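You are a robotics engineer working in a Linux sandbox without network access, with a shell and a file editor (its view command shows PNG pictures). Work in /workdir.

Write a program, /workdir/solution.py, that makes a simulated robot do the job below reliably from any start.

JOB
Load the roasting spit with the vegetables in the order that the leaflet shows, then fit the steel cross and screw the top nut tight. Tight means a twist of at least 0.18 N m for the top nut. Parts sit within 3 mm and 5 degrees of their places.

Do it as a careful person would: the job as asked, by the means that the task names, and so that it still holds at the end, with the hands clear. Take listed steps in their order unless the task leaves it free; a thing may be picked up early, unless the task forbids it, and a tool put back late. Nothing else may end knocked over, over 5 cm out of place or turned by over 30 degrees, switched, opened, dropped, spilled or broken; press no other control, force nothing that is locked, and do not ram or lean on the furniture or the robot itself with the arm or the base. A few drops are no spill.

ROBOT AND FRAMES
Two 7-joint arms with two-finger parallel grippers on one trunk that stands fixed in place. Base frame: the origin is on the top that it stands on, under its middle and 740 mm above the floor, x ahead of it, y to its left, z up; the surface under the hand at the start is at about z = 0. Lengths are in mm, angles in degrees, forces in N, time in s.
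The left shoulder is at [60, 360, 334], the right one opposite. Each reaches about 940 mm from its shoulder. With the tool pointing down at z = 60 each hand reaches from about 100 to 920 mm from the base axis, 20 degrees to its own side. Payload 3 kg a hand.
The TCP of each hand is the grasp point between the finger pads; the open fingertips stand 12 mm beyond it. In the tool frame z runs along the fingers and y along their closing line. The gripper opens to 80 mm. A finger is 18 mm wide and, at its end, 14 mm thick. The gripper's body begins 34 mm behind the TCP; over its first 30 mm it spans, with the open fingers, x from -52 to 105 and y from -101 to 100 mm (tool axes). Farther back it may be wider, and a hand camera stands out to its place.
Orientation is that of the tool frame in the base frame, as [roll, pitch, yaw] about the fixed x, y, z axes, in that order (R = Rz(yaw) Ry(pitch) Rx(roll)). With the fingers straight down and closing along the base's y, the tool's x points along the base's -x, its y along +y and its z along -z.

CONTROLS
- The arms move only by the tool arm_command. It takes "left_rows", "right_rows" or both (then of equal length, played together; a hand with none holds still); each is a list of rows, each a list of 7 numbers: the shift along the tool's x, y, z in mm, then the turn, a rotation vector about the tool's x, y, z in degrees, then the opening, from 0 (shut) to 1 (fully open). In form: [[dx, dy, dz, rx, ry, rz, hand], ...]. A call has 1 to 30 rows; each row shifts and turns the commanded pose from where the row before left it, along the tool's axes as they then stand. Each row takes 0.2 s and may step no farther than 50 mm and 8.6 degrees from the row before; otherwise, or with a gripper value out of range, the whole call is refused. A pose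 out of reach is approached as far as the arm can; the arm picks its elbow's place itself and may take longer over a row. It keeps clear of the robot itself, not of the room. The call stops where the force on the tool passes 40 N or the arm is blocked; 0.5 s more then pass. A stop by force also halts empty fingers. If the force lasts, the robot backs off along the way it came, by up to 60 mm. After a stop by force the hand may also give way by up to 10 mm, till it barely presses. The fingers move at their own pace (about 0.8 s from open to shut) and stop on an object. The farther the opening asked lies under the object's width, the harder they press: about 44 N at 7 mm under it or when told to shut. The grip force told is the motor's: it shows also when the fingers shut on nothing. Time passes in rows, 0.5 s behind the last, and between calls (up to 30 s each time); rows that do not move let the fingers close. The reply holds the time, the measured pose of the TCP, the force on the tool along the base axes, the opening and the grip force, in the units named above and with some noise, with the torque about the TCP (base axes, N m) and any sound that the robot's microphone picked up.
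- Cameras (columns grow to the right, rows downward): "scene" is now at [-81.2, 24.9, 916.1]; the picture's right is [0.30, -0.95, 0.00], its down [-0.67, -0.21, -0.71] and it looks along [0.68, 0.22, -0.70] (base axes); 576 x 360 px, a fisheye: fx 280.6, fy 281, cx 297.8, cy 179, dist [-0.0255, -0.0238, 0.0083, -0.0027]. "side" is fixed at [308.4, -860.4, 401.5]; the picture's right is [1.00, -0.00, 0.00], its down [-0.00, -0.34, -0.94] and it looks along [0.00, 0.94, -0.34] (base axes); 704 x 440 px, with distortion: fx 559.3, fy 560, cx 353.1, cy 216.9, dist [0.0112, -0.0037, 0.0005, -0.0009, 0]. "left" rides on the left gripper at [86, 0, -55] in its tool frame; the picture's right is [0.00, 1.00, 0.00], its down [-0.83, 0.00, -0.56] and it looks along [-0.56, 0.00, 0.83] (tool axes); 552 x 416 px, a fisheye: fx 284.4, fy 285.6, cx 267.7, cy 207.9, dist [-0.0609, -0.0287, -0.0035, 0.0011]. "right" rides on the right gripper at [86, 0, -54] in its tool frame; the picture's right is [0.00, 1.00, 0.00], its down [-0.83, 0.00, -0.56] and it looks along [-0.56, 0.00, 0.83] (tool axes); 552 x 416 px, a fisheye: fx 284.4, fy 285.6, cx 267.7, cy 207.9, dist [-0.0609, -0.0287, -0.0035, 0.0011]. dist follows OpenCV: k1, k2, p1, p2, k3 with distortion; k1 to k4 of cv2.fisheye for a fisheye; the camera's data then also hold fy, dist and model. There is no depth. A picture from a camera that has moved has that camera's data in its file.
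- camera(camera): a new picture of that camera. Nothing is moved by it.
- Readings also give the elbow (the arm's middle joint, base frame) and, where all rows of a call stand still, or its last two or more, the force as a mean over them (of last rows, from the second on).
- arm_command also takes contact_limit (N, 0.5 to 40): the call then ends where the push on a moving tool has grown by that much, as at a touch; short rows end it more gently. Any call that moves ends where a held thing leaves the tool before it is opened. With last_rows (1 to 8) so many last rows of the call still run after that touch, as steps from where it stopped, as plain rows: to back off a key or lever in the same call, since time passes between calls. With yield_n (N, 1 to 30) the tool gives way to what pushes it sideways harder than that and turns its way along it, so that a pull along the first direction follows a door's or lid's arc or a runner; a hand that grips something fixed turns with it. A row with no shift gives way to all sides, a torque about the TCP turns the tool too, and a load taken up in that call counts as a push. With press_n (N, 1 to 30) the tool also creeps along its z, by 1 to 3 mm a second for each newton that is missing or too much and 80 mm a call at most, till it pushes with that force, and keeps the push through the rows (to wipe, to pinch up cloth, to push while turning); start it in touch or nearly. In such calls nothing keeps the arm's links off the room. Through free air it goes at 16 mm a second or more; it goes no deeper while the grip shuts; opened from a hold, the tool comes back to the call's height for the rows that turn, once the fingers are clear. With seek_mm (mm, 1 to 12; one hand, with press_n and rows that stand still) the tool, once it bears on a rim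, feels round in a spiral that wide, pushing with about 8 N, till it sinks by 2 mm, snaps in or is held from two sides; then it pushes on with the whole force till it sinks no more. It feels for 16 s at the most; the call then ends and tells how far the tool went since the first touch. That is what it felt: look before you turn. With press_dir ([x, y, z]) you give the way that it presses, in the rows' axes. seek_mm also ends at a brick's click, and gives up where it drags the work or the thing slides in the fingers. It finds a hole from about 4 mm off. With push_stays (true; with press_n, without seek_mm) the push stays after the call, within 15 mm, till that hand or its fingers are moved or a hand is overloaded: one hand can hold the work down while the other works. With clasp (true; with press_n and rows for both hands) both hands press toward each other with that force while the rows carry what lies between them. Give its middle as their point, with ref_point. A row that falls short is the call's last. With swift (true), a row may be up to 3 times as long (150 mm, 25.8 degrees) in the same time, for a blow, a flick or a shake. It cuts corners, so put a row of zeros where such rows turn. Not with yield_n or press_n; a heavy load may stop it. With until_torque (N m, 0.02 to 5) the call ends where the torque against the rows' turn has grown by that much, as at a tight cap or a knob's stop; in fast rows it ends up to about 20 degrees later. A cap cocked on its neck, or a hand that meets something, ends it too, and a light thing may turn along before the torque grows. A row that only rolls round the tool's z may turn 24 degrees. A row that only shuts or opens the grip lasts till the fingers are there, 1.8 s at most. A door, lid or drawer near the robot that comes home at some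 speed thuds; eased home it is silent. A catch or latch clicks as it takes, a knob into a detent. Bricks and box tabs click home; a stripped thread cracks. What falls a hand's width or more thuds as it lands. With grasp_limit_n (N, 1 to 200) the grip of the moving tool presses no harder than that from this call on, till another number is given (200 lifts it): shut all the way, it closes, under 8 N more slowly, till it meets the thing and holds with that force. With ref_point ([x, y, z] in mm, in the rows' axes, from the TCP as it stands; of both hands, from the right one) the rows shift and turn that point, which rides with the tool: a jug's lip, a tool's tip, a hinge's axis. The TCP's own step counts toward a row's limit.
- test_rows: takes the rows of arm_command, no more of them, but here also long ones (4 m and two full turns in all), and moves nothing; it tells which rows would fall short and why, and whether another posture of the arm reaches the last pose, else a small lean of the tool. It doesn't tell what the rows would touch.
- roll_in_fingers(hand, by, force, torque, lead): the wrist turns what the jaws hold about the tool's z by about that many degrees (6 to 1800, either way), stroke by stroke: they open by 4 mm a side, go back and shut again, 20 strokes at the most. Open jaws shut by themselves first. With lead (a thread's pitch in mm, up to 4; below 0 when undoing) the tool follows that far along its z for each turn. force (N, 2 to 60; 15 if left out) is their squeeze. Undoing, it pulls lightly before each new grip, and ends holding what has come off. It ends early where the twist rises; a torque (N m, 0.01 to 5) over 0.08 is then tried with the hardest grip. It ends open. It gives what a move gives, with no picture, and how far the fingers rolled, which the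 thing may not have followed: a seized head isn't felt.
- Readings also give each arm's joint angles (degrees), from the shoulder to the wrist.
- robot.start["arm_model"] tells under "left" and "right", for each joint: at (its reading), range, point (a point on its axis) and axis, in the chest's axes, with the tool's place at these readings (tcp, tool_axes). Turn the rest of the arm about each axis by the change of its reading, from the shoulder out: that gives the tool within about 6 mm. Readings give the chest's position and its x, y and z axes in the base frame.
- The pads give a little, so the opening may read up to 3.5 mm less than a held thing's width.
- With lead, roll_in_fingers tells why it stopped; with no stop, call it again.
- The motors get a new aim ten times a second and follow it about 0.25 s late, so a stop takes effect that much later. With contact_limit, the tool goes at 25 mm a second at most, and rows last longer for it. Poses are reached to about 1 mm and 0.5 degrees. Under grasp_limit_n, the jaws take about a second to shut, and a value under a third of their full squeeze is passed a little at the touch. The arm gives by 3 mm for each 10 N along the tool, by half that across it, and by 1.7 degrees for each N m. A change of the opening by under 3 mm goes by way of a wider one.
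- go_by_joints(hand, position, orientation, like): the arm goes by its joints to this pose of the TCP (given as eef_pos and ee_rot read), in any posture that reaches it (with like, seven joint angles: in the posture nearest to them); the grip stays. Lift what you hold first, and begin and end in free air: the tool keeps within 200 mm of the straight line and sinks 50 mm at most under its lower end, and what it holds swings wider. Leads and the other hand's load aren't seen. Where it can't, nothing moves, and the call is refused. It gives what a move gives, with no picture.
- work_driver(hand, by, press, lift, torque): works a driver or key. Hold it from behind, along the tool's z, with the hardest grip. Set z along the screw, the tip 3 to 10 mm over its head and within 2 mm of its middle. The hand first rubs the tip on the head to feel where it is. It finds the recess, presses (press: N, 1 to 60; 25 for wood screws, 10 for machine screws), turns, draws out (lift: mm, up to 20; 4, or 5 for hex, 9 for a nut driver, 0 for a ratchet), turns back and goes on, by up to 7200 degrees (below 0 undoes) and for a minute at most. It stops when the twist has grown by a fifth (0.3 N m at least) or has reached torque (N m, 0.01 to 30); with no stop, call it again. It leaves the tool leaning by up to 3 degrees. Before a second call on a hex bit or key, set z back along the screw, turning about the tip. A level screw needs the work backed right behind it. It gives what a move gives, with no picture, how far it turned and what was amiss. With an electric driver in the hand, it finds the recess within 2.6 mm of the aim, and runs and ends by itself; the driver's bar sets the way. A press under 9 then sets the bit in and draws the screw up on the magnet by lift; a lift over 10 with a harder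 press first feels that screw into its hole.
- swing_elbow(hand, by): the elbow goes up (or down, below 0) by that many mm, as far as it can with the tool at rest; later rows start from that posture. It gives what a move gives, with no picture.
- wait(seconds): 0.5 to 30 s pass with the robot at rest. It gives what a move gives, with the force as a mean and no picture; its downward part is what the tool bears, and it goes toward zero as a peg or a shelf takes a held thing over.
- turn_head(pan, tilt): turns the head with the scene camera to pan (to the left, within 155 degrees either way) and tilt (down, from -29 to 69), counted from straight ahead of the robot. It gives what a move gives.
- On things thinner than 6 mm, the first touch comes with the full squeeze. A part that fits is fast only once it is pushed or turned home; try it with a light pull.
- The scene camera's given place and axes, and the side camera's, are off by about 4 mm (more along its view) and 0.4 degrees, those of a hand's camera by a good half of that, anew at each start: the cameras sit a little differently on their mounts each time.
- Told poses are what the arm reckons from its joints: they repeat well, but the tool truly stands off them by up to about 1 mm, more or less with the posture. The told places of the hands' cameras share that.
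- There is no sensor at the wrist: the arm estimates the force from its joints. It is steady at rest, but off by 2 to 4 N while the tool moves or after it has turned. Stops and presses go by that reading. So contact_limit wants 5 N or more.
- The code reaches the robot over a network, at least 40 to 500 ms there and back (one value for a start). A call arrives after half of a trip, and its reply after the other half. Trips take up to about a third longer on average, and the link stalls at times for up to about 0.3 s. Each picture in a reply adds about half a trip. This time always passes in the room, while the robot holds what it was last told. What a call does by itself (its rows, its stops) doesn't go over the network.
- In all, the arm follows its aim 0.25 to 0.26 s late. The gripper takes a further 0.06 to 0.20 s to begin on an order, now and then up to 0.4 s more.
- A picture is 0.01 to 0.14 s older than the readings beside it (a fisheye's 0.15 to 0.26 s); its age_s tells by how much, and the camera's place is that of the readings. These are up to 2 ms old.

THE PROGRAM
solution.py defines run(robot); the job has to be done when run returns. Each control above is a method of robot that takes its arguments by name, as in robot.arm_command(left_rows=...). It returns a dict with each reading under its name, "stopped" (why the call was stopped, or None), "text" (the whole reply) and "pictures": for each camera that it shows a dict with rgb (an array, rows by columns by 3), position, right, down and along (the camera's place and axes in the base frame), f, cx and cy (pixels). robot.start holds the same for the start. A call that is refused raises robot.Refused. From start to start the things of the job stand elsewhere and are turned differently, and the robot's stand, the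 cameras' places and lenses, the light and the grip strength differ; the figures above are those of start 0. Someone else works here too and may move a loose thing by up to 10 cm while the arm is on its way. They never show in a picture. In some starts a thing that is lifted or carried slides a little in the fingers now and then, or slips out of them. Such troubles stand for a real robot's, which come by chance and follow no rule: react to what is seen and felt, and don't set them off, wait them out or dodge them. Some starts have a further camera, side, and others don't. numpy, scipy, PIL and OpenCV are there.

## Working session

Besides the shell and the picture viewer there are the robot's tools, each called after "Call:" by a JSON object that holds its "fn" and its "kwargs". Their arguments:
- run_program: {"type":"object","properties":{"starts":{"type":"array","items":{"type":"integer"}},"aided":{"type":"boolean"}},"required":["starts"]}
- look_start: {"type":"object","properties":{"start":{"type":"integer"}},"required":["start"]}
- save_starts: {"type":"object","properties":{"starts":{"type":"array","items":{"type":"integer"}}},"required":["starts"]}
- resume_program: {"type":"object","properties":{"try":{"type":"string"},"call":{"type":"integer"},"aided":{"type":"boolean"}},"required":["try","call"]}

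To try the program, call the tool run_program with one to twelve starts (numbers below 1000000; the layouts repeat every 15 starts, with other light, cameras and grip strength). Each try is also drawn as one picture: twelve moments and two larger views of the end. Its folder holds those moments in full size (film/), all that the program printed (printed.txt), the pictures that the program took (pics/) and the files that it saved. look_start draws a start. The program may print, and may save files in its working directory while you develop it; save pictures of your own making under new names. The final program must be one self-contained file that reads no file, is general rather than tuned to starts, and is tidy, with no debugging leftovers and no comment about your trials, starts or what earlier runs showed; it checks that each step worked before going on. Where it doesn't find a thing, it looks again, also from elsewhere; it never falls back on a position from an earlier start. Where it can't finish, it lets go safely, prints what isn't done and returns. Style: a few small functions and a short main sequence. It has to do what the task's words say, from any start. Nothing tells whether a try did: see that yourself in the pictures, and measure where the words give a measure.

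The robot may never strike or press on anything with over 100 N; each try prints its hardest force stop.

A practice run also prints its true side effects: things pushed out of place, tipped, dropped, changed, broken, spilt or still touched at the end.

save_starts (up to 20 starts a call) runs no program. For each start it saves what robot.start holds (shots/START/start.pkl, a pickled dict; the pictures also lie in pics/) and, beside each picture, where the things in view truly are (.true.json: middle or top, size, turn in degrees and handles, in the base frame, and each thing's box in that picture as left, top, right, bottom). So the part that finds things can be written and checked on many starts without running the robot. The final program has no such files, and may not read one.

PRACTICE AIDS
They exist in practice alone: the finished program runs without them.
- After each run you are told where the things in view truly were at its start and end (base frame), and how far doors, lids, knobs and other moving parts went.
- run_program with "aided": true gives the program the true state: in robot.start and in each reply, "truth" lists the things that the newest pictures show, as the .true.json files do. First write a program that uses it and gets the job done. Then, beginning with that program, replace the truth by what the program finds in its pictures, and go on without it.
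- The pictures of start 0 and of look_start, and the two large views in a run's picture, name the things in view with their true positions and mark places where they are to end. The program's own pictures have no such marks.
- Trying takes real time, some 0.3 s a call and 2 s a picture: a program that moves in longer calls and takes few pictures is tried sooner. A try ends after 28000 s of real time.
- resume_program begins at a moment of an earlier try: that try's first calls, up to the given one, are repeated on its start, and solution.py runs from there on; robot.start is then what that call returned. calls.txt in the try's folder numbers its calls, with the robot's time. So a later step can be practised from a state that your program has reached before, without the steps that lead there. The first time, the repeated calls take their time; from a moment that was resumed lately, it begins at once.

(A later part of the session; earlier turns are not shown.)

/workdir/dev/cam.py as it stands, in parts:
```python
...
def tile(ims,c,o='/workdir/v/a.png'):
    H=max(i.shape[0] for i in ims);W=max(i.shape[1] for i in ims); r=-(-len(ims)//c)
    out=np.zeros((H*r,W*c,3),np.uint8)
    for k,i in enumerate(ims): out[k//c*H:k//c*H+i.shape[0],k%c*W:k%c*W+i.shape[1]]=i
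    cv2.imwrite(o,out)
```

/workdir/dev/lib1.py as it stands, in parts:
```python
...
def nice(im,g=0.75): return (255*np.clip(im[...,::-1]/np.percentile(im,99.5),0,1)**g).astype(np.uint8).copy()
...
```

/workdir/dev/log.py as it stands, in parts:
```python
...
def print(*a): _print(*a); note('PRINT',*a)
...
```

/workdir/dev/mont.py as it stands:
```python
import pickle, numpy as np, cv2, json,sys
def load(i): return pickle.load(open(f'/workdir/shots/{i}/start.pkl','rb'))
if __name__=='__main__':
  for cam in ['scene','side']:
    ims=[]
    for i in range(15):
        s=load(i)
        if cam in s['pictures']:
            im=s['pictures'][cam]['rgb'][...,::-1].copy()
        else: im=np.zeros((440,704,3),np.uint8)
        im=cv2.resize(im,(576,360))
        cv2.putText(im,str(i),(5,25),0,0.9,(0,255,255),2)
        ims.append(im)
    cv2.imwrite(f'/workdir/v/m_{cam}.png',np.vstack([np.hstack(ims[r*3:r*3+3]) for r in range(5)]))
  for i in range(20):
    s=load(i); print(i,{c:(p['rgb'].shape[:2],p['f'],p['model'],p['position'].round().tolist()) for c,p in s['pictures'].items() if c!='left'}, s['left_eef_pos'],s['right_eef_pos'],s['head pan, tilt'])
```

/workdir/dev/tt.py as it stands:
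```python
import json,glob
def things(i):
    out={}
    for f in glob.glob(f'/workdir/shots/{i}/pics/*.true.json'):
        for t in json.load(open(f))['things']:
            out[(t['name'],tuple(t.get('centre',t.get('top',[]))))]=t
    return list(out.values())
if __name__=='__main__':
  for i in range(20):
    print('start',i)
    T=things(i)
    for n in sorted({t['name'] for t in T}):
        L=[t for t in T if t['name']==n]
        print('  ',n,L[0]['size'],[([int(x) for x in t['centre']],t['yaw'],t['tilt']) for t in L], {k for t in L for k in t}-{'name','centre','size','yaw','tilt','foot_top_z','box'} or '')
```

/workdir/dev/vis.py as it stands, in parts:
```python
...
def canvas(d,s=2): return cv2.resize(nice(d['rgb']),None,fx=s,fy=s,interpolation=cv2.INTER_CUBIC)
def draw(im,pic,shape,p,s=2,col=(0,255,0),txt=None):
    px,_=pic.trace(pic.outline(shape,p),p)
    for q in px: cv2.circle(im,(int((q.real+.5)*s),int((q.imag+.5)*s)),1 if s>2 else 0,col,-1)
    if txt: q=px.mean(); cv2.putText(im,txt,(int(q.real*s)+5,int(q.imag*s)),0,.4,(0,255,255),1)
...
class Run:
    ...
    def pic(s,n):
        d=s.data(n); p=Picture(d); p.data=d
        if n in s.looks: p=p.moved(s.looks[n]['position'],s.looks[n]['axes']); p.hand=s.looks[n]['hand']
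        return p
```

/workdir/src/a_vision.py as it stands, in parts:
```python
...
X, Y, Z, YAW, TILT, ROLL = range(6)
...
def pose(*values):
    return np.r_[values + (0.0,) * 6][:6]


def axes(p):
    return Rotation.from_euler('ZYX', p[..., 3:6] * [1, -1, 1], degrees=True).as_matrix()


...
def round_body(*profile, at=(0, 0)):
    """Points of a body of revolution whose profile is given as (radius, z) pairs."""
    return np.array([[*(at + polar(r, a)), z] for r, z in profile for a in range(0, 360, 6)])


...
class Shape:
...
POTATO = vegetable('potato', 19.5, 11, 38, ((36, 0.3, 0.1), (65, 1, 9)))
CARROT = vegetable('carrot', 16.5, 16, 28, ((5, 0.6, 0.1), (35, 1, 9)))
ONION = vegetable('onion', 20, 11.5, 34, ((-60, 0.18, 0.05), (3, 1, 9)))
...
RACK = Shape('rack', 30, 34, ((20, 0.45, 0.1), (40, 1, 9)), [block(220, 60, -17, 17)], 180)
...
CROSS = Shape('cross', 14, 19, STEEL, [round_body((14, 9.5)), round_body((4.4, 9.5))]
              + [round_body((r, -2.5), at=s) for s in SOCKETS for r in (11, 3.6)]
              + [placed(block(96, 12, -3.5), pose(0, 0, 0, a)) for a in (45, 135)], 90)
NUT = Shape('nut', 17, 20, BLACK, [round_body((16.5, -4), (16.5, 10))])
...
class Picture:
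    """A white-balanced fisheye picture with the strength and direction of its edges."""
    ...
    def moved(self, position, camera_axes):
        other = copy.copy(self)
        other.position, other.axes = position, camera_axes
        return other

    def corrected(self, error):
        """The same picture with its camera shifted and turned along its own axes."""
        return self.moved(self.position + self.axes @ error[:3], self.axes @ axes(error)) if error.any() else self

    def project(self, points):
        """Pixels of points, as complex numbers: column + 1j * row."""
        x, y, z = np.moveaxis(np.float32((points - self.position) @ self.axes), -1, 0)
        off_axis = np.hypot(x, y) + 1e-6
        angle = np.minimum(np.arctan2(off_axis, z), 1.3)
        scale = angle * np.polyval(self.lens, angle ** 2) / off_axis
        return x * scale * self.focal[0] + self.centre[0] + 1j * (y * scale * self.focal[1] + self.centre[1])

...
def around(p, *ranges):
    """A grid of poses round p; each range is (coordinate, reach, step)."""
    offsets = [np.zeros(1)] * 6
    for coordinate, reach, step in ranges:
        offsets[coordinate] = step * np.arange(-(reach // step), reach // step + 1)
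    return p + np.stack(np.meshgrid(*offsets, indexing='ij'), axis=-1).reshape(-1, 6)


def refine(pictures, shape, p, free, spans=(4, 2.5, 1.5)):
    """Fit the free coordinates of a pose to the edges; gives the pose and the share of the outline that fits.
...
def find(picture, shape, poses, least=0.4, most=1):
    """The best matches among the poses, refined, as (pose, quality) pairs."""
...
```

View /workdir/v/a.png

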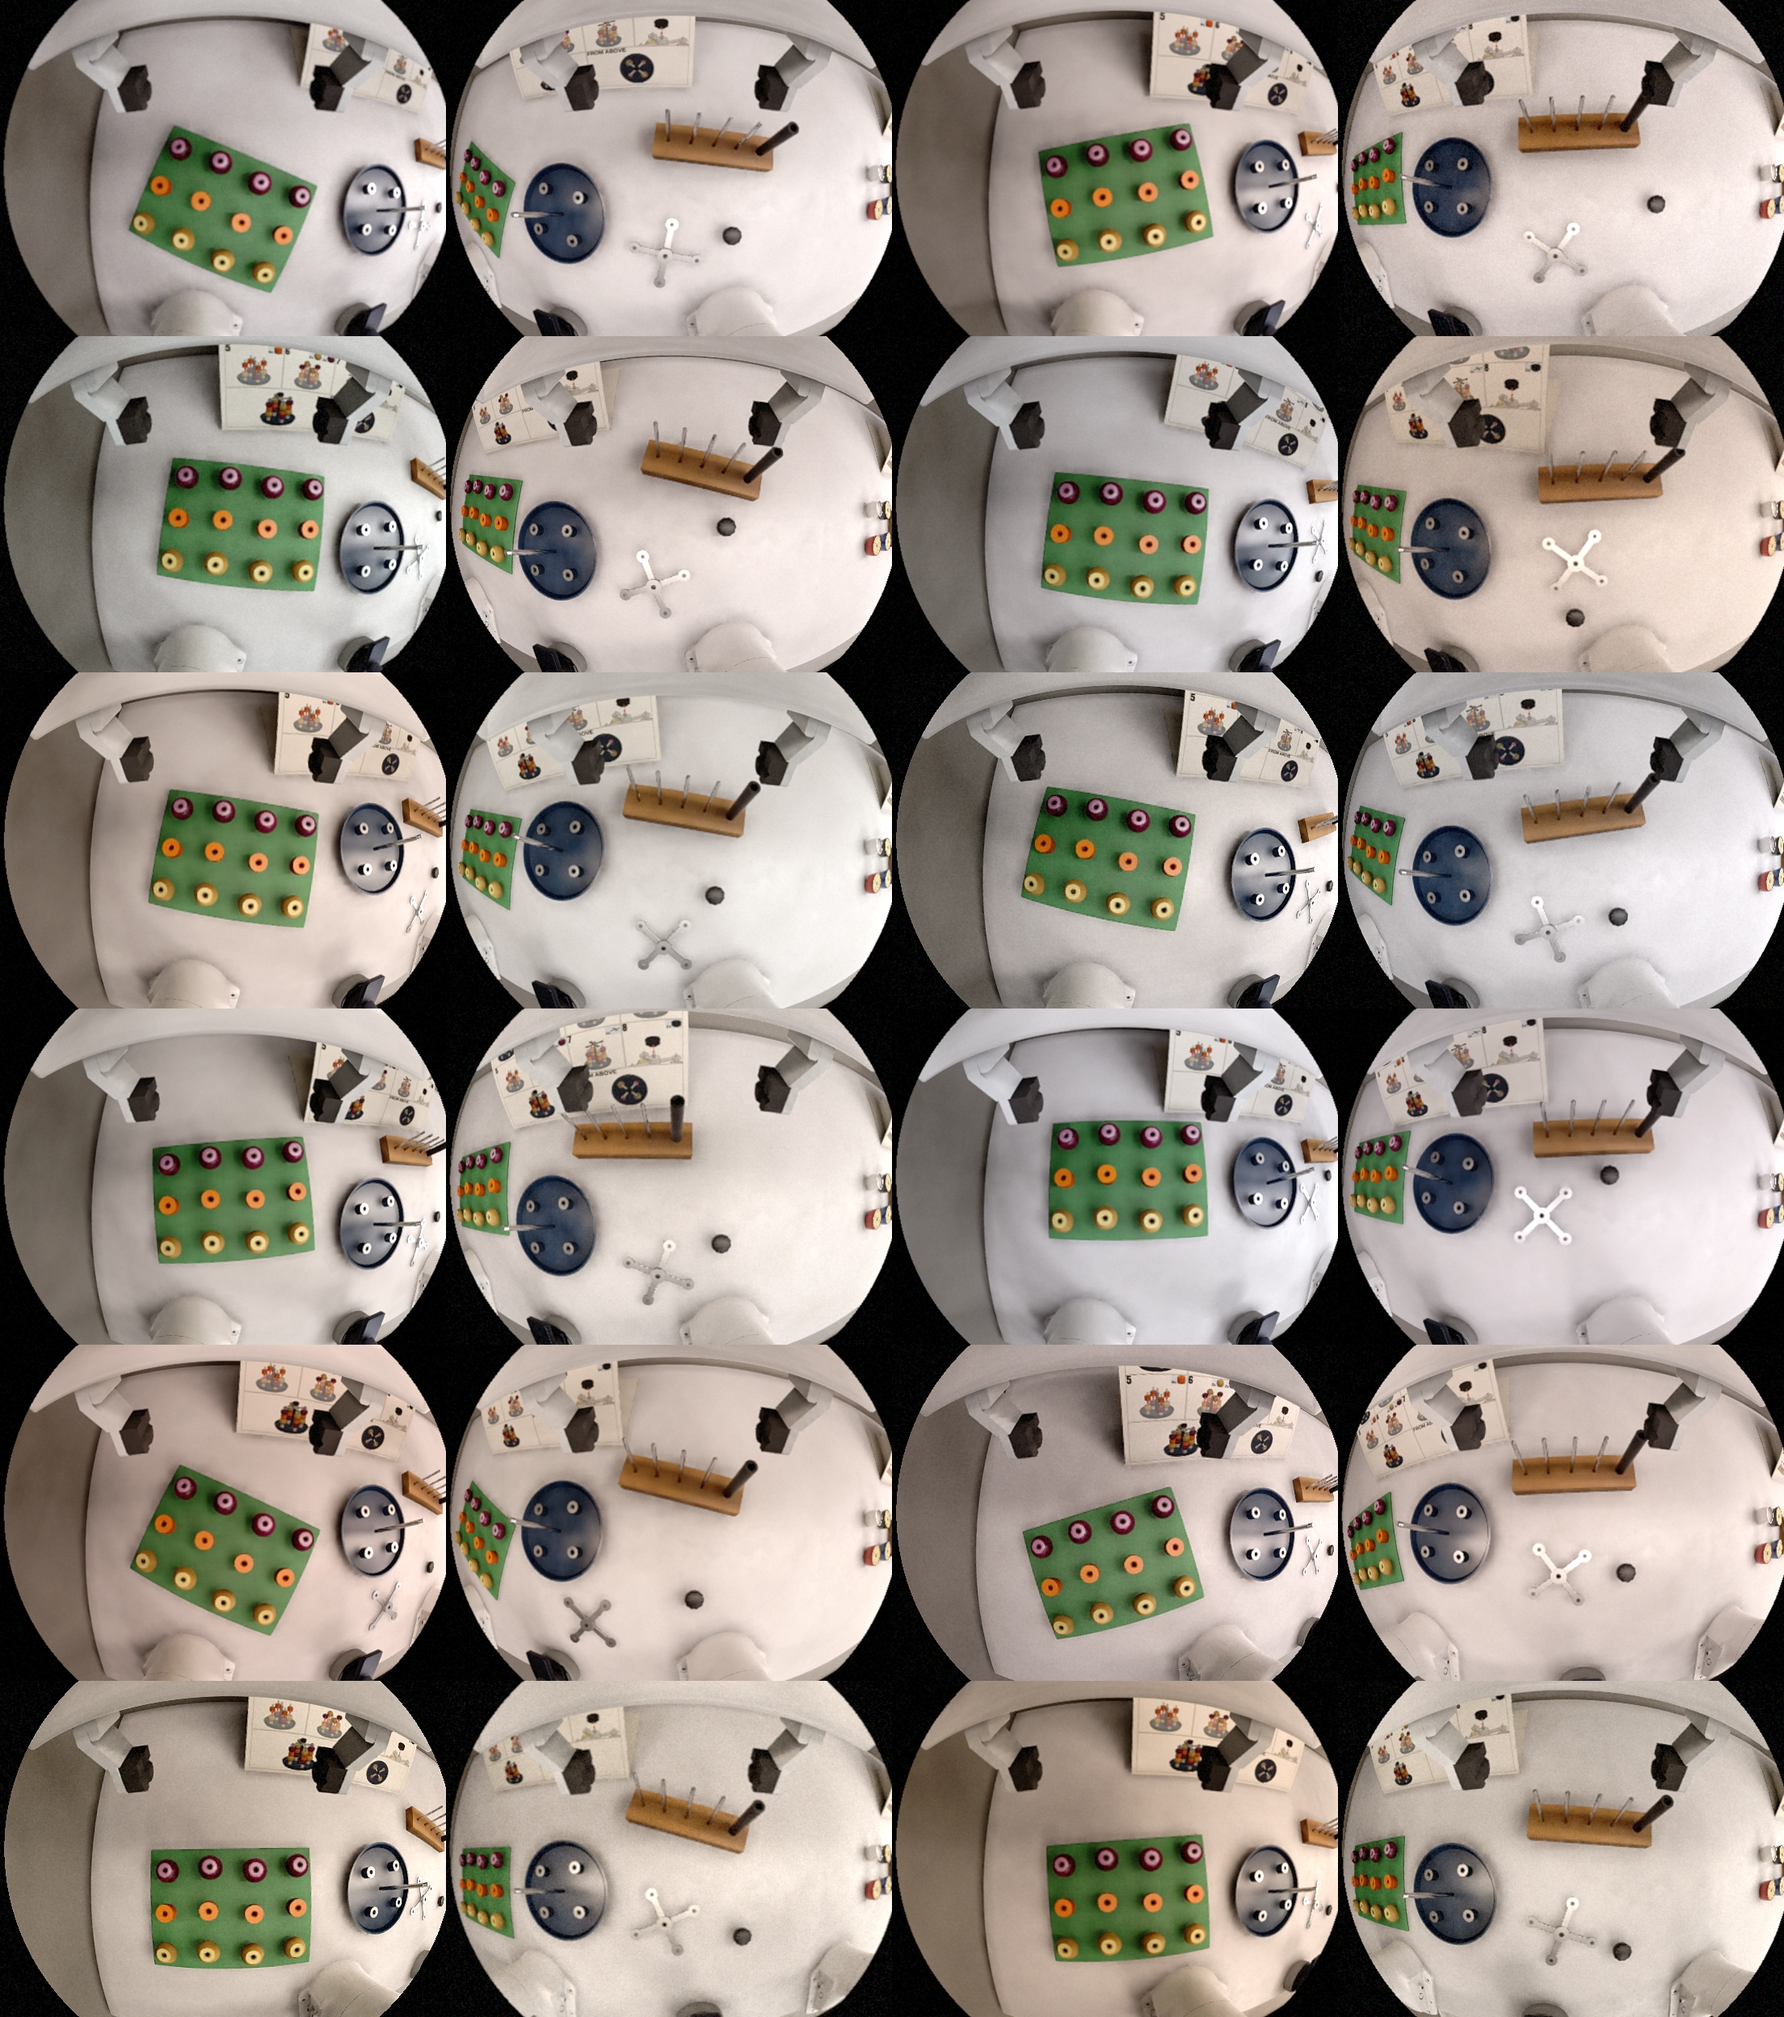

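```bash
cd /workdir && cat > dev/t3.py <<'E'
from vis import *
ims=[]
for d in sorted(glob.glob('/workdir/runs/008*')):
    r=Run(d); c=np.load(d+'/cal.npy'); L=r.pic(7); R=r.pic(10).corrected(c[6:]); pan=c[:6]
    T=things(int(d.split('start')[1]))
    t=time.time(); out=[]
    for sh in POTATO,CARROT,ONION:
        F=find(L,sh,around(pose(320,pan[1]+310,8+sh.height/2),(X,230,3),(Y,260,3)),least=.1,most=5)
        tr=np.array([x['centre'] for x in T if sh.name in x['name']])
        out.append(sh.name+' '+' '.join('%.2f/%.1f'%(q,np.linalg.norm(tr[:,:2]-p[:2],axis=1).min()) for p,q in F))
    t1=time.time()-t
    for sh,st,rg in (RACK,6,[(YAW,90,4)]),(CROSS,3,[(YAW,45,4)]),(NUT,3,[]):
        g=around(pose(320,pan[1]-230,sh.height/2),(X,230,st),(Y,260,st),*rg); g=g[np.linalg.norm(g[:,:2]-pan[:2],axis=1)>120]
        t=time.time(); F=find(R,sh,g,least=.1,most=2)
        out.append(sh.name+' %.0fs '%(time.time()-t)+' '.join('%.2f%s'%(q,p[[0,1,3]].round()) for p,q in F))
    print(d[-7:],'%.1f'%t1,*out[:3]); print('     ',*out[3:])
E
cd dev && python t3.py
```

```text
_start1 0.1 potato 0.54/3.3 0.53/3.5 0.52/2.2 0.49/73.6 carrot 0.90/74.4 0.82/3.0 0.80/2.5 0.80/3.1 onion 0.72/2.9 0.71/3.5 0.70/2.5 0.53/2.9 0.22/183.6
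      rack 0s 0.88[ 398. -317.   83.] 0.60[ 403. -272.   83.] cross 10s 0.65[ 204. -228.   33.] 0.26[ 136. -273.   33.] nut 0s 0.99[ 239. -348.    0.] 0.46[ 391. -417.    0.]
start11 0.2 potato 0.54/3.1 0.52/71.4 0.51/5.7 0.48/4.2 carrot 0.92/4.3 0.85/4.7 0.84/4.7 0.82/72.6 0.47/221.1 onion 0.75/4.6 0.67/4.3 0.59/4.7 0.57/4.5 0.41/152.6
      rack 0s 0.88[ 425. -259.  -87.] 0.53[ 428. -306.  -87.] cross 10s 0.65[ 202. -217.   12.] 0.25[ 123. -234.   12.] nut 0s 0.99[ 292. -404.    0.] 0.41[510. -23.   0.]
start13 0.1 potato 0.53/70.4 0.50/6.0 0.46/5.3 0.45/5.7 carrot 0.90/5.4 0.83/4.0 0.80/4.3 0.79/72.7 0.35/231.4 onion 0.70/4.6 0.67/4.2 0.62/3.7 0.53/4.4 0.32/150.0
      rack 0s 0.92[ 424. -297.   76.] 0.55[ 439. -236.   77.] cross 11s 0.72[ 212. -208.  -24.] 0.29[ 179. -283.  -24.] nut 0s 0.99[ 320. -338.    0.] 0.46[ 471. -452.    0.]
start14 0.1 potato 0.61/70.7 0.56/8.9 0.53/8.4 0.53/8.1 carrot 0.92/8.9 0.86/8.2 0.84/8.1 0.81/71.7 0.22/80.1 onion 0.79/8.9 0.79/8.1 0.74/8.5 0.66/8.3
      rack 0s 0.80[ 402. -306.  -87.] 0.54[ 399. -257.  -87.] cross 14s 0.76[ 261. -260.    9.] 0.31[ 342. -247.    9.] nut 0s 0.98[ 160. -260.    0.] 0.51[ 515. -104.    0.]
_start2 0.3 potato 0.51/0.8 0.50/3.6 0.49/1.0 0.45/73.6 carrot 0.91/1.9 0.82/73.6 0.82/1.9 0.77/2.3 0.33/74.5 onion 0.78/2.6 0.76/2.3 0.74/3.2 0.73/3.4
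      rack 0s 0.90[ 419. -268.   80.] 0.53[ 429. -208.   80.] cross 13s 0.61[ 167. -229.    2.] 0.26[ 170. -311.    2.] nut 0s 0.99[ 264. -321.    0.] 0.45[498. -58.   0.]
_start3 0.1 potato 0.52/4.3 0.49/3.9 0.49/3.8 0.49/73.6 carrot 0.88/2.6 0.85/2.0 0.84/73.8 0.82/2.5 onion 0.79/3.3 0.75/2.5 0.71/2.6 0.69/2.6
      rack 0s 0.67[ 398. -254.  -81.] 0.62[ 405. -301.  -81.] cross 12s 0.63[ 194. -211.  -25.] 0.28[ 228. -137.  -25.] nut 0s 0.99[ 221. -337.    0.] 0.43[ 421. -371.    0.]
_start4 0.1 potato 0.56/5.9 0.56/3.3 0.50/71.5 0.49/1.8 carrot 0.90/3.0 0.85/5.6 0.81/70.9 0.71/4.2 0.23/69.2 onion 0.78/4.7 0.76/7.1 0.75/5.4 0.73/6.3
      rack 0s 0.88[ 425. -176.   89.] 0.55[ 424. -225.   90.] cross 12s 0.62[ 183. -227.   25.] 0.25[ 109. -261.   25.] nut 0s 0.99[ 241. -338.    0.] 0.61[ 536. -183.    0.]
_start5 0.1 potato 0.52/4.2 0.50/72.0 0.47/2.9 0.47/4.9 carrot 0.88/4.1 0.87/73.8 0.83/4.2 0.81/4.4 0.20/77.6 onion 0.73/5.4 0.73/4.2 0.72/4.4 0.71/3.6
      rack 0s 0.91[ 434. -299.  -87.] 0.56[ 430. -232.  -87.] cross 12s 0.84[ 293. -205.   -1.] 0.32[ 375. -206.   -1.] nut 0s 0.99[ 364. -325.    0.] 0.52[ 447. -398.    0.]
_start6 0.1 potato 0.60/1.8 0.60/74.0 0.56/2.6 0.55/1.6 carrot 0.89/2.4 0.85/74.5 0.85/2.3 0.79/2.2 0.35/296.3 onion 0.78/3.1 0.77/3.2 0.75/3.3 0.72/3.4 0.37/208.5
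      rack 0s 0.91[ 411. -273.   76.] 0.55[ 429. -204.   76.] cross 9s 0.68[141. -92.   4.] 0.26[136. -11.   4.] nut 0s 0.99[ 205. -296.    0.] 0.50[110. -65.   0.]
_start7 0.1 potato 0.56/2.0 0.55/3.2 0.54/1.2 0.51/78.5 0.43/293.5 carrot 0.89/3.2 0.88/2.0 0.82/77.4 0.79/1.4 0.39/193.5 onion 0.88/2.8 0.80/2.4 0.75/2.9 0.75/1.4 0.36/124.8
      rack 0s 0.87[430.  20. -87.] 0.58[428.  67. -87.] cross 10s 0.74[249.  47.  -8.] 0.29[331.  36.  -8.] nut 0s 0.99[252. -73.   0.] 0.51[454. -45.   0.]
_start8 0.3 potato 0.58/4.0 0.55/73.5 0.54/2.6 0.53/2.6 0.43/357.2 carrot 0.90/3.7 0.83/75.1 0.79/3.3 0.78/3.9 0.47/290.0 onion 0.86/4.2 0.84/4.0 0.79/3.4 0.74/3.3 0.36/208.1
      rack 0s 0.84[411.  28.  74.] 0.48[428.  83.  74.] cross 11s 0.61[225.  71. -21.] 0.26[301.  42. -21.] nut 0s 0.97[196. -72.   0.] 0.43[ 493. -142.    0.]
_start9 0.2 potato 0.60/1.5 0.56/2.2 0.53/76.2 0.53/1.1 carrot 0.91/1.6 0.90/1.9 0.79/75.5 0.71/1.8 0.37/68.6 onion 0.80/2.1 0.79/2.1 0.75/2.6 0.74/2.7 0.31/175.7
      rack 0s 0.82[401. -86.  86.] 0.51[ 398. -136.   86.] cross 13s 0.62[210. -35.  26.] 0.24[ 245. -109.   26.] nut 0s 0.98[ 172. -145.    0.] 0.48[ 453. -241.    0.]
```

```bash
cd /workdir && for r in 002 003 004 005 006 007; do echo $r; ls runs/${r}_start0 | tr '\n' ' '; echo; ls runs/${r}_start0/pics/*.png | xargs -n1 basename | tr '\n' ' '; echo; done; ls dev
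```

```text
002
calls.txt film film.png pics printed.txt s_000_leaf.pkl s_001_leaf.pkl s_002_leaf.pkl s_003_pan.pkl s_004_pan.pkl s_005_rack.pkl s_006_rack.pkl s_007_cross.pkl s_008_veg.pkl s_009_veg.pkl s_010_hand.pkl s_011_hand.pkl s_012_hand.pkl s_013_all.pkl solution.py 
000_left.png 000_right.png 000_scene.png 000_side.png 003_right.png 005_right.png 008_right.png 012_right.png 014_right.png 016_right.png 019_right.png 021_right.png 023_left.png 026_left.png 029_side.png 032_side.png 034_side.png 036_scene.png 
003
calls.txt film film.png pics printed.txt s_000_pan.pkl s_001_pan.pkl s_002_pan.pkl s_003_pan.pkl s_004_pan.pkl s_005_pan.pkl s_006_pan.pkl s_007_pan.pkl s_008_pan.pkl s_009_pan.pkl s_010_post.pkl s_011_panside.pkl s_012_cross.pkl s_013_cross.pkl s_014_cross.pkl s_015_cross.pkl s_016_cross.pkl s_017_nut.pkl s_018_nut.pkl s_019_nut.pkl s_020_nut.pkl s_021_hand.pkl s_022_hand.pkl s_023_hand.pkl s_024_hand.pkl s_025_fing.pkl solution.py 
000_left.png 000_right.png 000_scene.png 000_side.png 007_right.png 012_right.png 017_right.png 021_right.png 026_right.png 031_right.png 036_right.png 041_right.png 046_right.png 050_right.png 054_right.png 057_right.png 063_right.png 068_right.png 073_right.png 078_right.png 083_right.png 087_right.png 092_right.png 097_right.png 101_right.png 107_left.png 109_left.png 111_left.png 115_left.png 116_right.png 
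004
calls.txt film film.png pics printed.txt s_000_sl.pkl s_001_sl.pkl s_002_sl.pkl s_003_sl.pkl s_004_sl.pkl s_005_sl.pkl s_006_sl.pkl s_007_sk.pkl s_008_sk.pkl s_009_sk.pkl s_010_sk.pkl s_011_sk.pkl s_012_sk.pkl s_013_sk.pkl s_014_sk.pkl s_015_sk.pkl s_016_sk.pkl s_017_sk.pkl s_018_sk.pkl s_019_sk.pkl s_020_sk.pkl s_021_sk.pkl s_022_sk.pkl s_023_sk.pkl s_024_sk.pkl s_025_sk.pkl s_026_sk.pkl s_027_tips.pkl s_028_tips.pkl s_029_tips.pkl solution.py 
000_left.png 000_right.png 000_scene.png 000_side.png 012_right.png 015_right.png 019_right.png 020_side.png 026_right.png 027_side.png 034_right.png 043_right.png 047_right.png 054_right.png 055_side.png 061_right.png 067_right.png 072_right.png 079_right.png 080_side.png 086_right.png 095_right.png 099_right.png 106_right.png 107_side.png 113_right.png 121_right.png 126_right.png 133_right.png 134_side.png 140_right.png 143_right.png 147_right.png 150_right.png 
005
calls.txt film film.png pics printed.txt s_000_veg.pkl s_001_veg.pkl s_002_veg.pkl s_003_veg.pkl s_004_veg.pkl s_005_veg.pkl s_006_veg.pkl s_007_veg.pkl s_008_veg.pkl s_009_veg.pkl s_010_veg.pkl s_011_veg.pkl s_012_veg.pkl s_013_veg.pkl s_014_veg.pkl s_015_veg.pkl s_016_veg.pkl s_017_veg.pkl s_018_veg.pkl s_019_veg.pkl s_020_veg.pkl solution.py 
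157_right.png 162_right.png 169_right.png 176_right.png 180_right.png 187_right.png 194_right.png 198_right.png 205_right.png 211_right.png 216_right.png 222_right.png 229_right.png 233_right.png 240_right.png 247_right.png 251_right.png 258_right.png 264_right.png 269_right.png 275_right.png 
006
calls.txt film film.png pics printed.txt s_000_cross.pkl s_001_cross.pkl s_002_cross.pkl s_003_cross.pkl s_004_cross.pkl s_005_cross.pkl s_006_cross.pkl s_007_nut.pkl s_008_nut.pkl s_009_nut.pkl s_010_nut.pkl s_011_nut.pkl solution.py 
161_left.png 165_side.png 169_left.png 170_side.png 175_left.png 176_side.png 179_left.png 184_left.png 188_side.png 192_left.png 195_left.png 196_side.png 
007
calls.txt film film.png pics printed.txt s_000_park.pkl s_001_park.pkl s_002_nut.pkl s_003_nut.pkl s_004_nut.pkl s_005_nut.pkl s_006_nut.pkl s_007_nut.pkl s_008_nut.pkl s_009_nut.pkl s_010_nut.pkl s_011_nut.pkl s_012_nut.pkl s_013_nut.pkl s_014_nut.pkl s_015_nut.pkl s_016_nut.pkl s_017_nut.pkl solution.py 
183_left.png 185_scene.png 206_right.png 208_right.png 210_right.png 211_side.png 218_right.png 222_right.png 224_right.png 225_side.png 227_right.png 228_side.png 232_right.png 233_side.png 236_right.png 237_side.png 240_right.png 241_side.png 
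ba1.py
ba2.py
c0.npy
cam.py
e1.py
e2.py
e3.py
e4.py
e5.py
e6.py
e7.py
e8.py
kin.py
lib0.py
lib1.py
log.py
mont.py
o1.py
o2.py
o3.py
rod.py
show.py
t1.py
t2.py
t3.py
tt.py
vis.py
```

```bash
cd /workdir/dev && cat > t4.py <<'E'
from vis import *
fs=sorted(glob.glob('/workdir/runs/005_start0/s_*.pkl'))[:12]+[f'/workdir/runs/004_start0/s_{k}.pkl' for k in('000_sl','001_sl','002_sl','004_sl','007_sk','008_sk','009_sk','027_tips')]
ims=[]
for f in fs:
    d=pickle.load(open(f,'rb')); im=nice(d['pic']['rgb']); cv2.putText(im,f[14:17]+f[-14:-4],(5,20),0,.6,(0,255,0),2); ims.append(im)
print(d.keys())
tile(ims,4)
E
python t4.py
```

```text
dict_keys(['stopped', 'text', 'clock', 'left_eef_pos', 'left_ee_rot', 'left_force', 'left_mean force', 'left_moment', 'left_gripper_width', 'left_grasp_force', 'left_joint angles', 'left_elbow', 'right_eef_pos', 'right_ee_rot', 'right_force', 'right_mean force', 'right_moment', 'right_gripper_width', 'right_grasp_force', 'right_joint angles', 'right_elbow', 'chest position', 'chest axes', 'head pan, tilt', 'truth', 'taken', 'pic', 'cam'])
```

View /workdir/v/a.png

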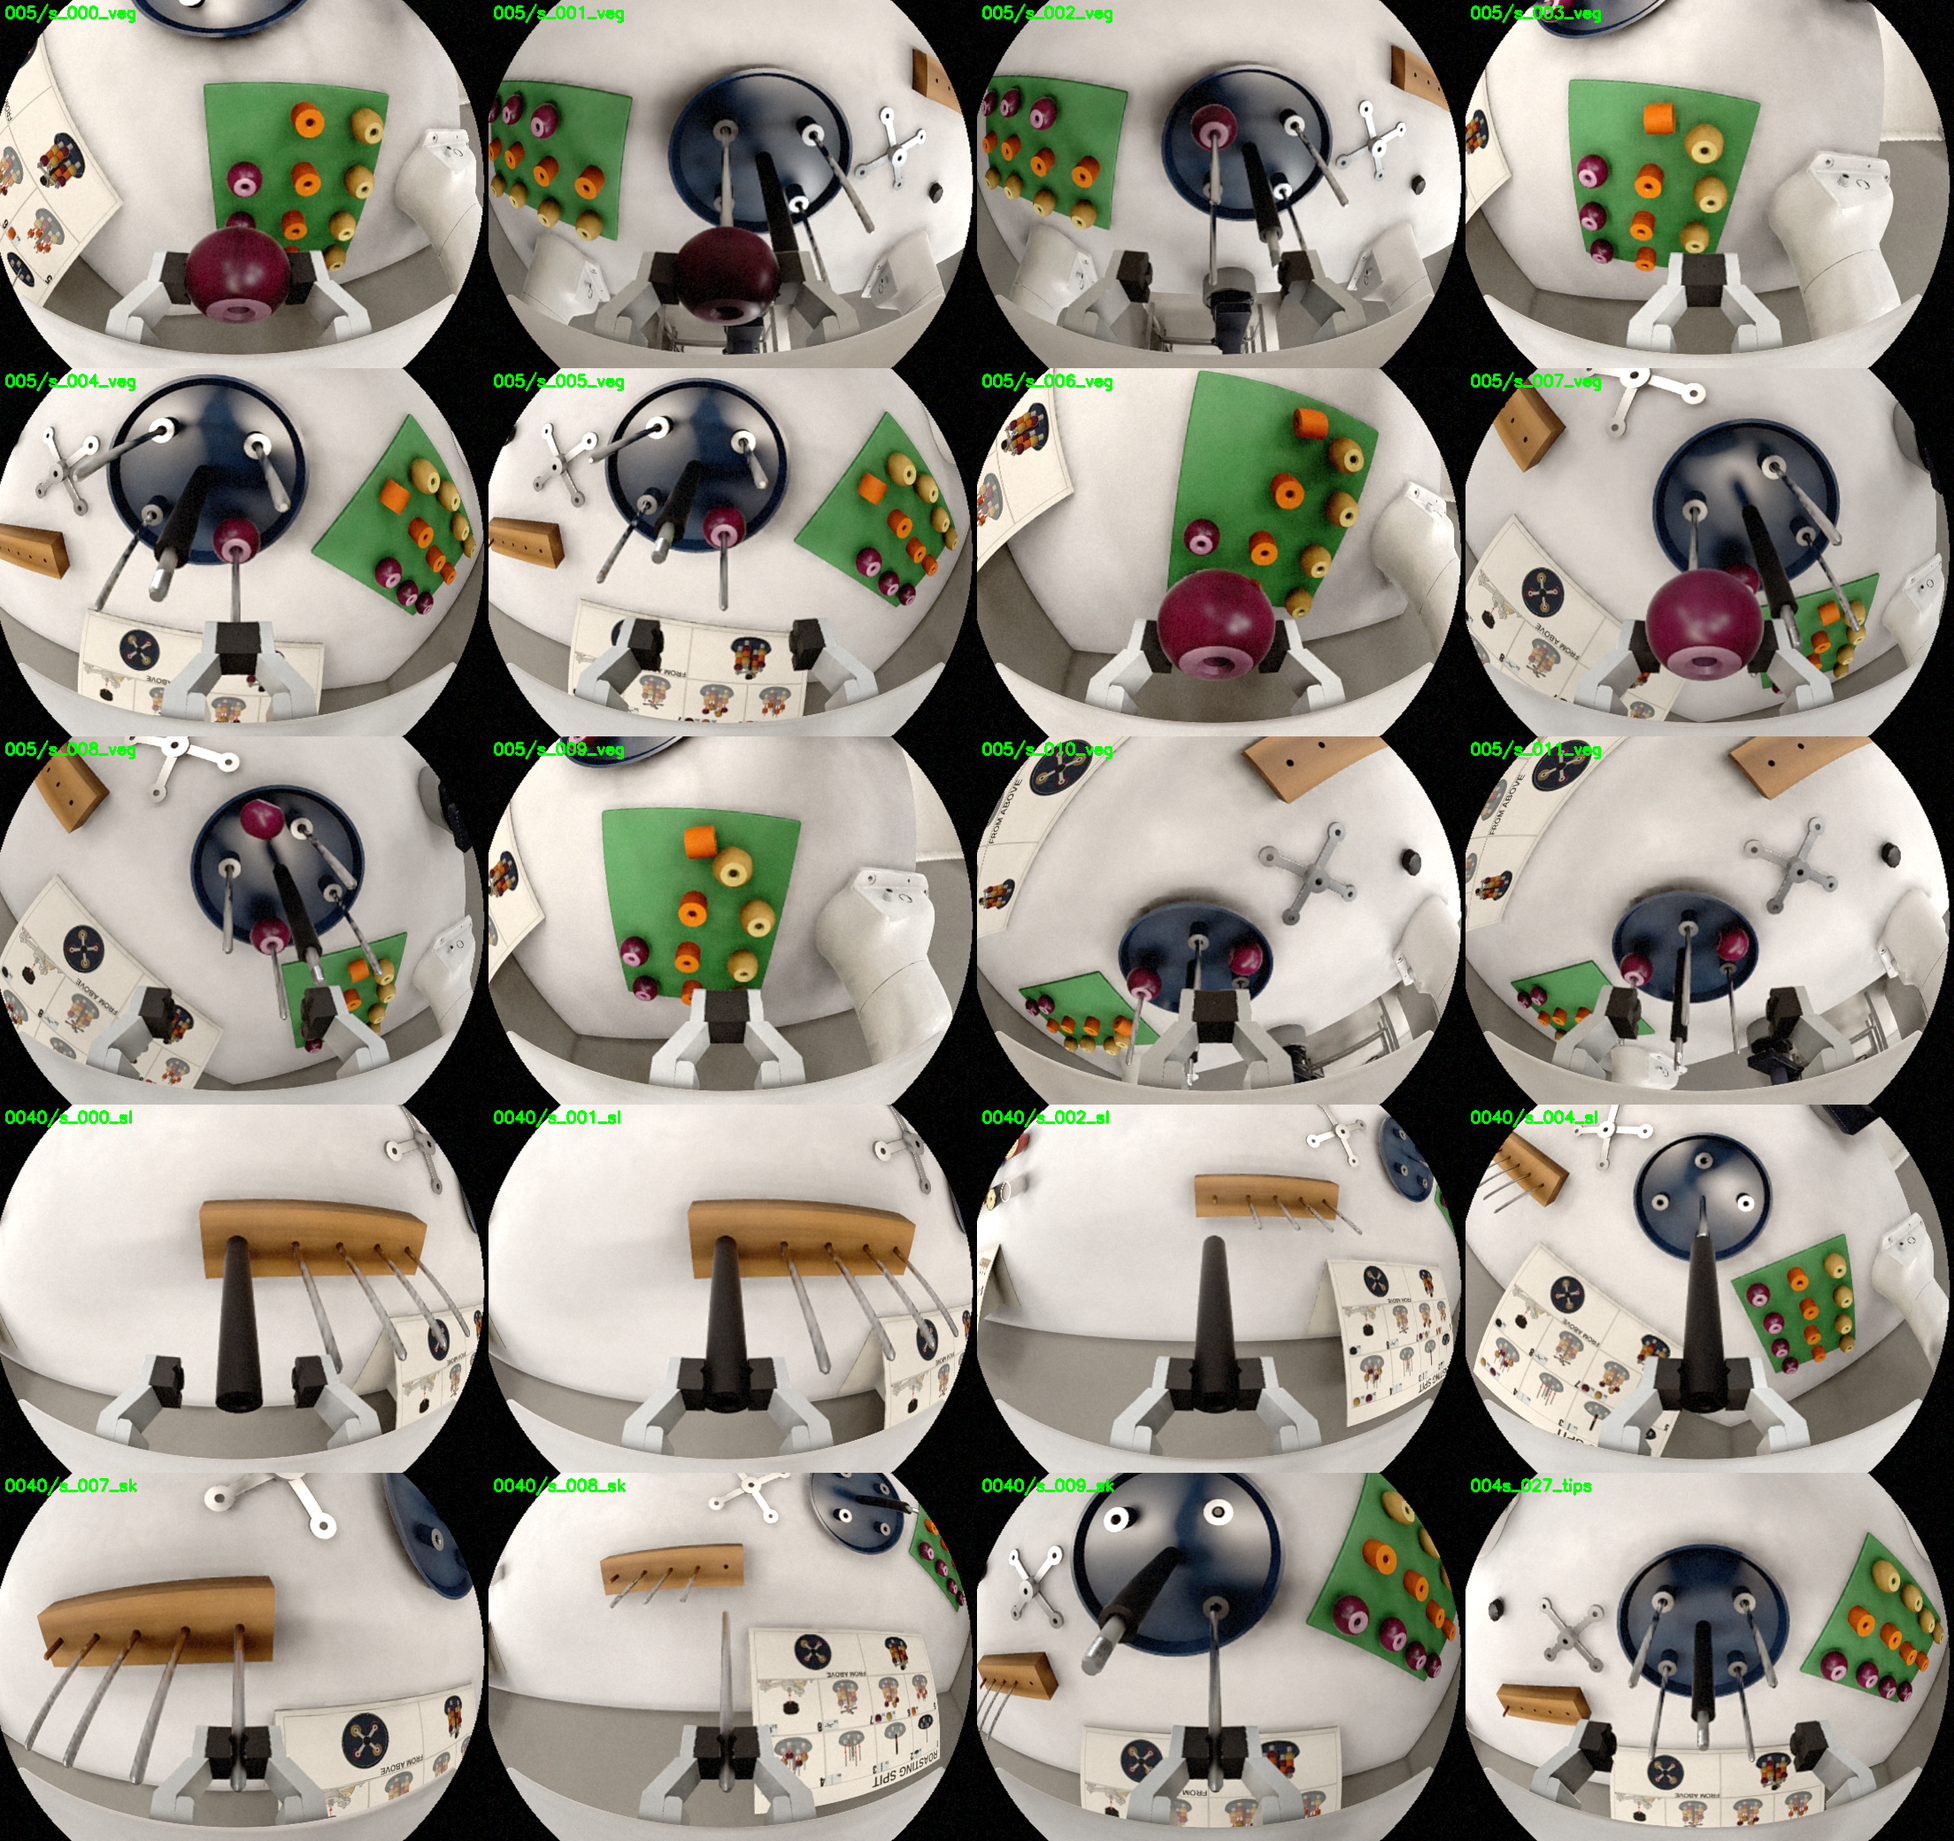

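```bash
cd /workdir/dev && cat > t5.py <<'E'
from vis import *
c0=np.load('c0.npy'); print(c0)
def P(f):
    d=pickle.load(open(f,'rb')); p=Picture(d['pic']); p=p.moved(p.position+p.axes@c0[:3],p.axes@Rotation.from_rotvec(c0[3:6],degrees=True).as_matrix()); p.data=d['pic']; p.d=d; return p
def crop(pic,shape,p,half=40,s=5):
    im=canvas(pic.data,s); raw=im.copy(); draw(im,pic,shape,p,s); c=pic.project(p[:3]); x,y=int(c.real*s),int(c.imag*s); h=half*s
    return [np.pad(i,((h,h),(h,h),(0,0)))[y:y+2*h,x:x+2*h] for i in(raw,im)]
if __name__=='__main__':
  ims=[]
  for f in ['005_start0/s_003_veg','005_start0/s_009_veg','002_start0/s_008_veg']:
    pic=P('/workdir/runs/'+f+'.pkl')
    for sh in POTATO,CARROT,ONION:
        p,q=find(pic,sh,around(pose(320,310,8+sh.height/2),(X,230,3),(Y,260,3)),least=.1,most=1)[0]; print(sh.name,p,q)
        ims+=crop(pic,sh,p,32)
  tile(ims,6)
E
python t5.py
```

```text
[-0.73  0.16  0.34 -0.23  0.24 -0.12]
potato [207.72 297.38  27.     0.     0.     0.  ] 0.5200702575432756
carrot [277.96 270.19  22.     0.     0.     0.  ] 0.8529403690297371
onion [377.11 314.22  25.     0.     0.     0.  ] 0.7800761493911789
potato [238.34 366.39  27.     0.     0.     0.  ] 0.46932631686982573
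carrot [307.76 340.28  22.     0.     0.     0.  ] 0.8271516515198527
onion [376.81 313.86  25.     0.     0.     0.  ] 0.7980876199538935
potato [252.6  440.82  27.     0.     0.     0.  ] 0.45074234031810406
carrot [305.14 340.64  22.     0.     0.     0.  ] 0.8128801248576913
onion [374.25 314.13  25.     0.     0.     0.  ] 0.47760038934650234
```

View /workdir/v/a.png

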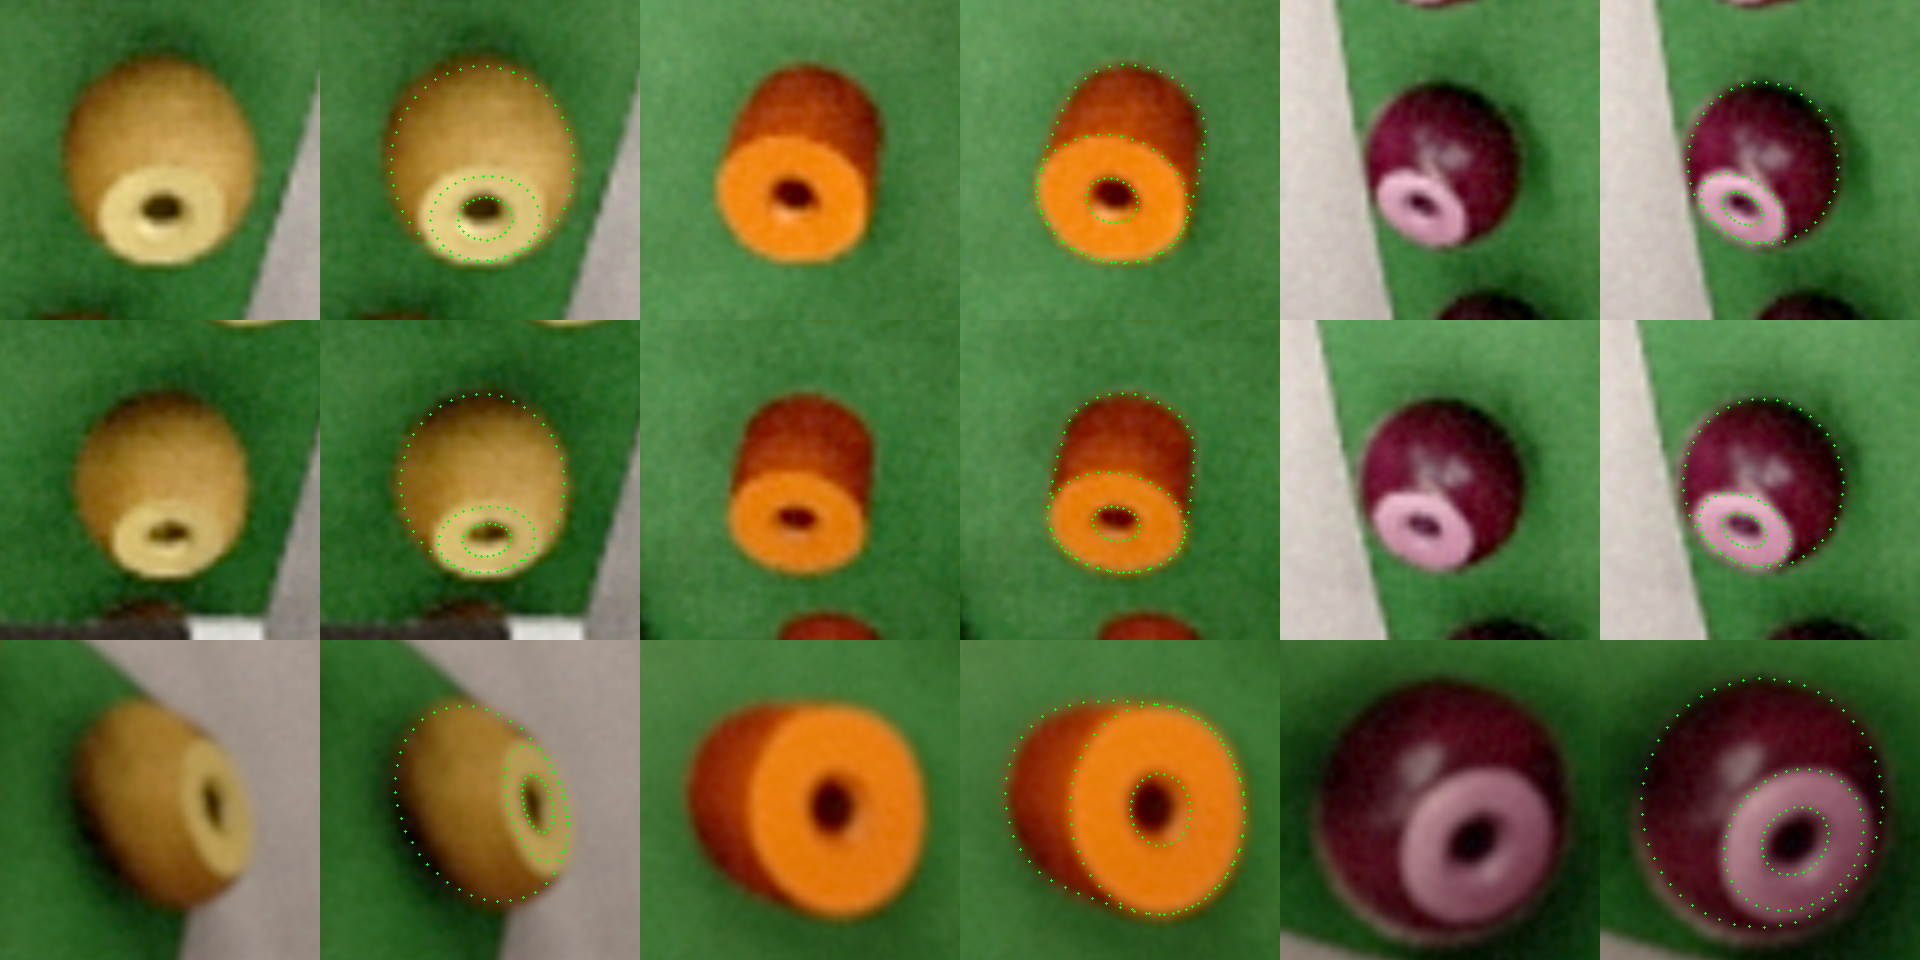

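```bash
cd /workdir/dev && cat > t6.py <<'E'
from t5 import *
import collections
S=collections.defaultdict(set)
for i in range(20):
    for t in things(i): S[t['name']].add(tuple(t['size']))
print({k:v for k,v in S.items() if len(v)<20})
pics=[P('/workdir/runs/'+f+'.pkl') for f in ['005_start0/s_000_veg','005_start0/s_003_veg','005_start0/s_006_veg','005_start0/s_009_veg','002_start0/s_008_veg']]
for d in sorted(glob.glob('/workdir/runs/008*')):
    r=Run(d); c=np.load(d+'/cal.npy')
    if 16 in r.ns: pics+=[r.pic(n).corrected(c[6:]) for n in(12,14,16,18)]
def veg(sh,v):
    radius,flat,hole,bot=v; h=sh.height
    profile=[(np.sqrt(radius**2-(radius**2-(flat if t>0 else bot)**2)*t*t),t*h/2) for t in np.linspace(-1,1,13)]
    return Shape(sh.name,radius,h,sh.colour,[round_body(*profile),round_body(profile[-1]),round_body((hole,h/2))])
for sh,v in (POTATO,[20.5,13,5.5,13]),(CARROT,[16.3,16,5.5,16]),(ONION,[20,11.5,5.5,11.5]):
    v=np.array(v,float); obs=[]
    for pic in pics:
        obs+=[(pic,p) for p,q in find(pic,veg(sh,v),around(pose(320,350,8+sh.height/2),(X,230,3),(Y,260,3)),least=.5,most=4) if np.linalg.norm(p[:3]-pic.position)<380]
    obs=obs[:25]
    f=lambda v: np.mean([refine([pic],veg(sh,v),p,(X,Y),(2,1.5))[1] for pic,p in obs])
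    for it in range(2):
      for k in range(4):
        g=np.arange(-1.5,1.6,.5)/(1+it); q=[f(v+np.eye(4)[k]*x) for x in g]; w=np.exp((q-np.max(q))/.004); v[k]+=w@g/w.sum()
      print(sh.name,len(obs),v,f(v))
E
python t6.py
```

```text
[-0.73  0.16  0.34 -0.23  0.24 -0.12]
{'spit pan': {(198.0, 198.0, 176.0)}, 'post sleeve': {(18.0, 18.0, 135.0)}, 'skewer': {(6.0, 6.0, 150.0)}, 'new potato': {(39.0, 39.0, 38.0)}, 'carrot chunk': {(33.0, 33.0, 28.0)}, 'red onion': {(40.0, 40.0, 34.0)}}
potato 25 [19.99 12.76  5.09 12.39] 0.7070049631945355
potato 25 [19.96 12.79  5.01 12.3 ] 0.7079440807027452
carrot 25 [15.55 15.82  4.75 15.51] 0.8313550026412443
carrot 25 [15.38 15.88  4.58 15.46] 0.8293158565339585
onion 25 [20.08 11.94  4.   10.38] 0.8191362807550027
onion 25 [20.06 11.88  4.   10.3 ] 0.816910274177726
```

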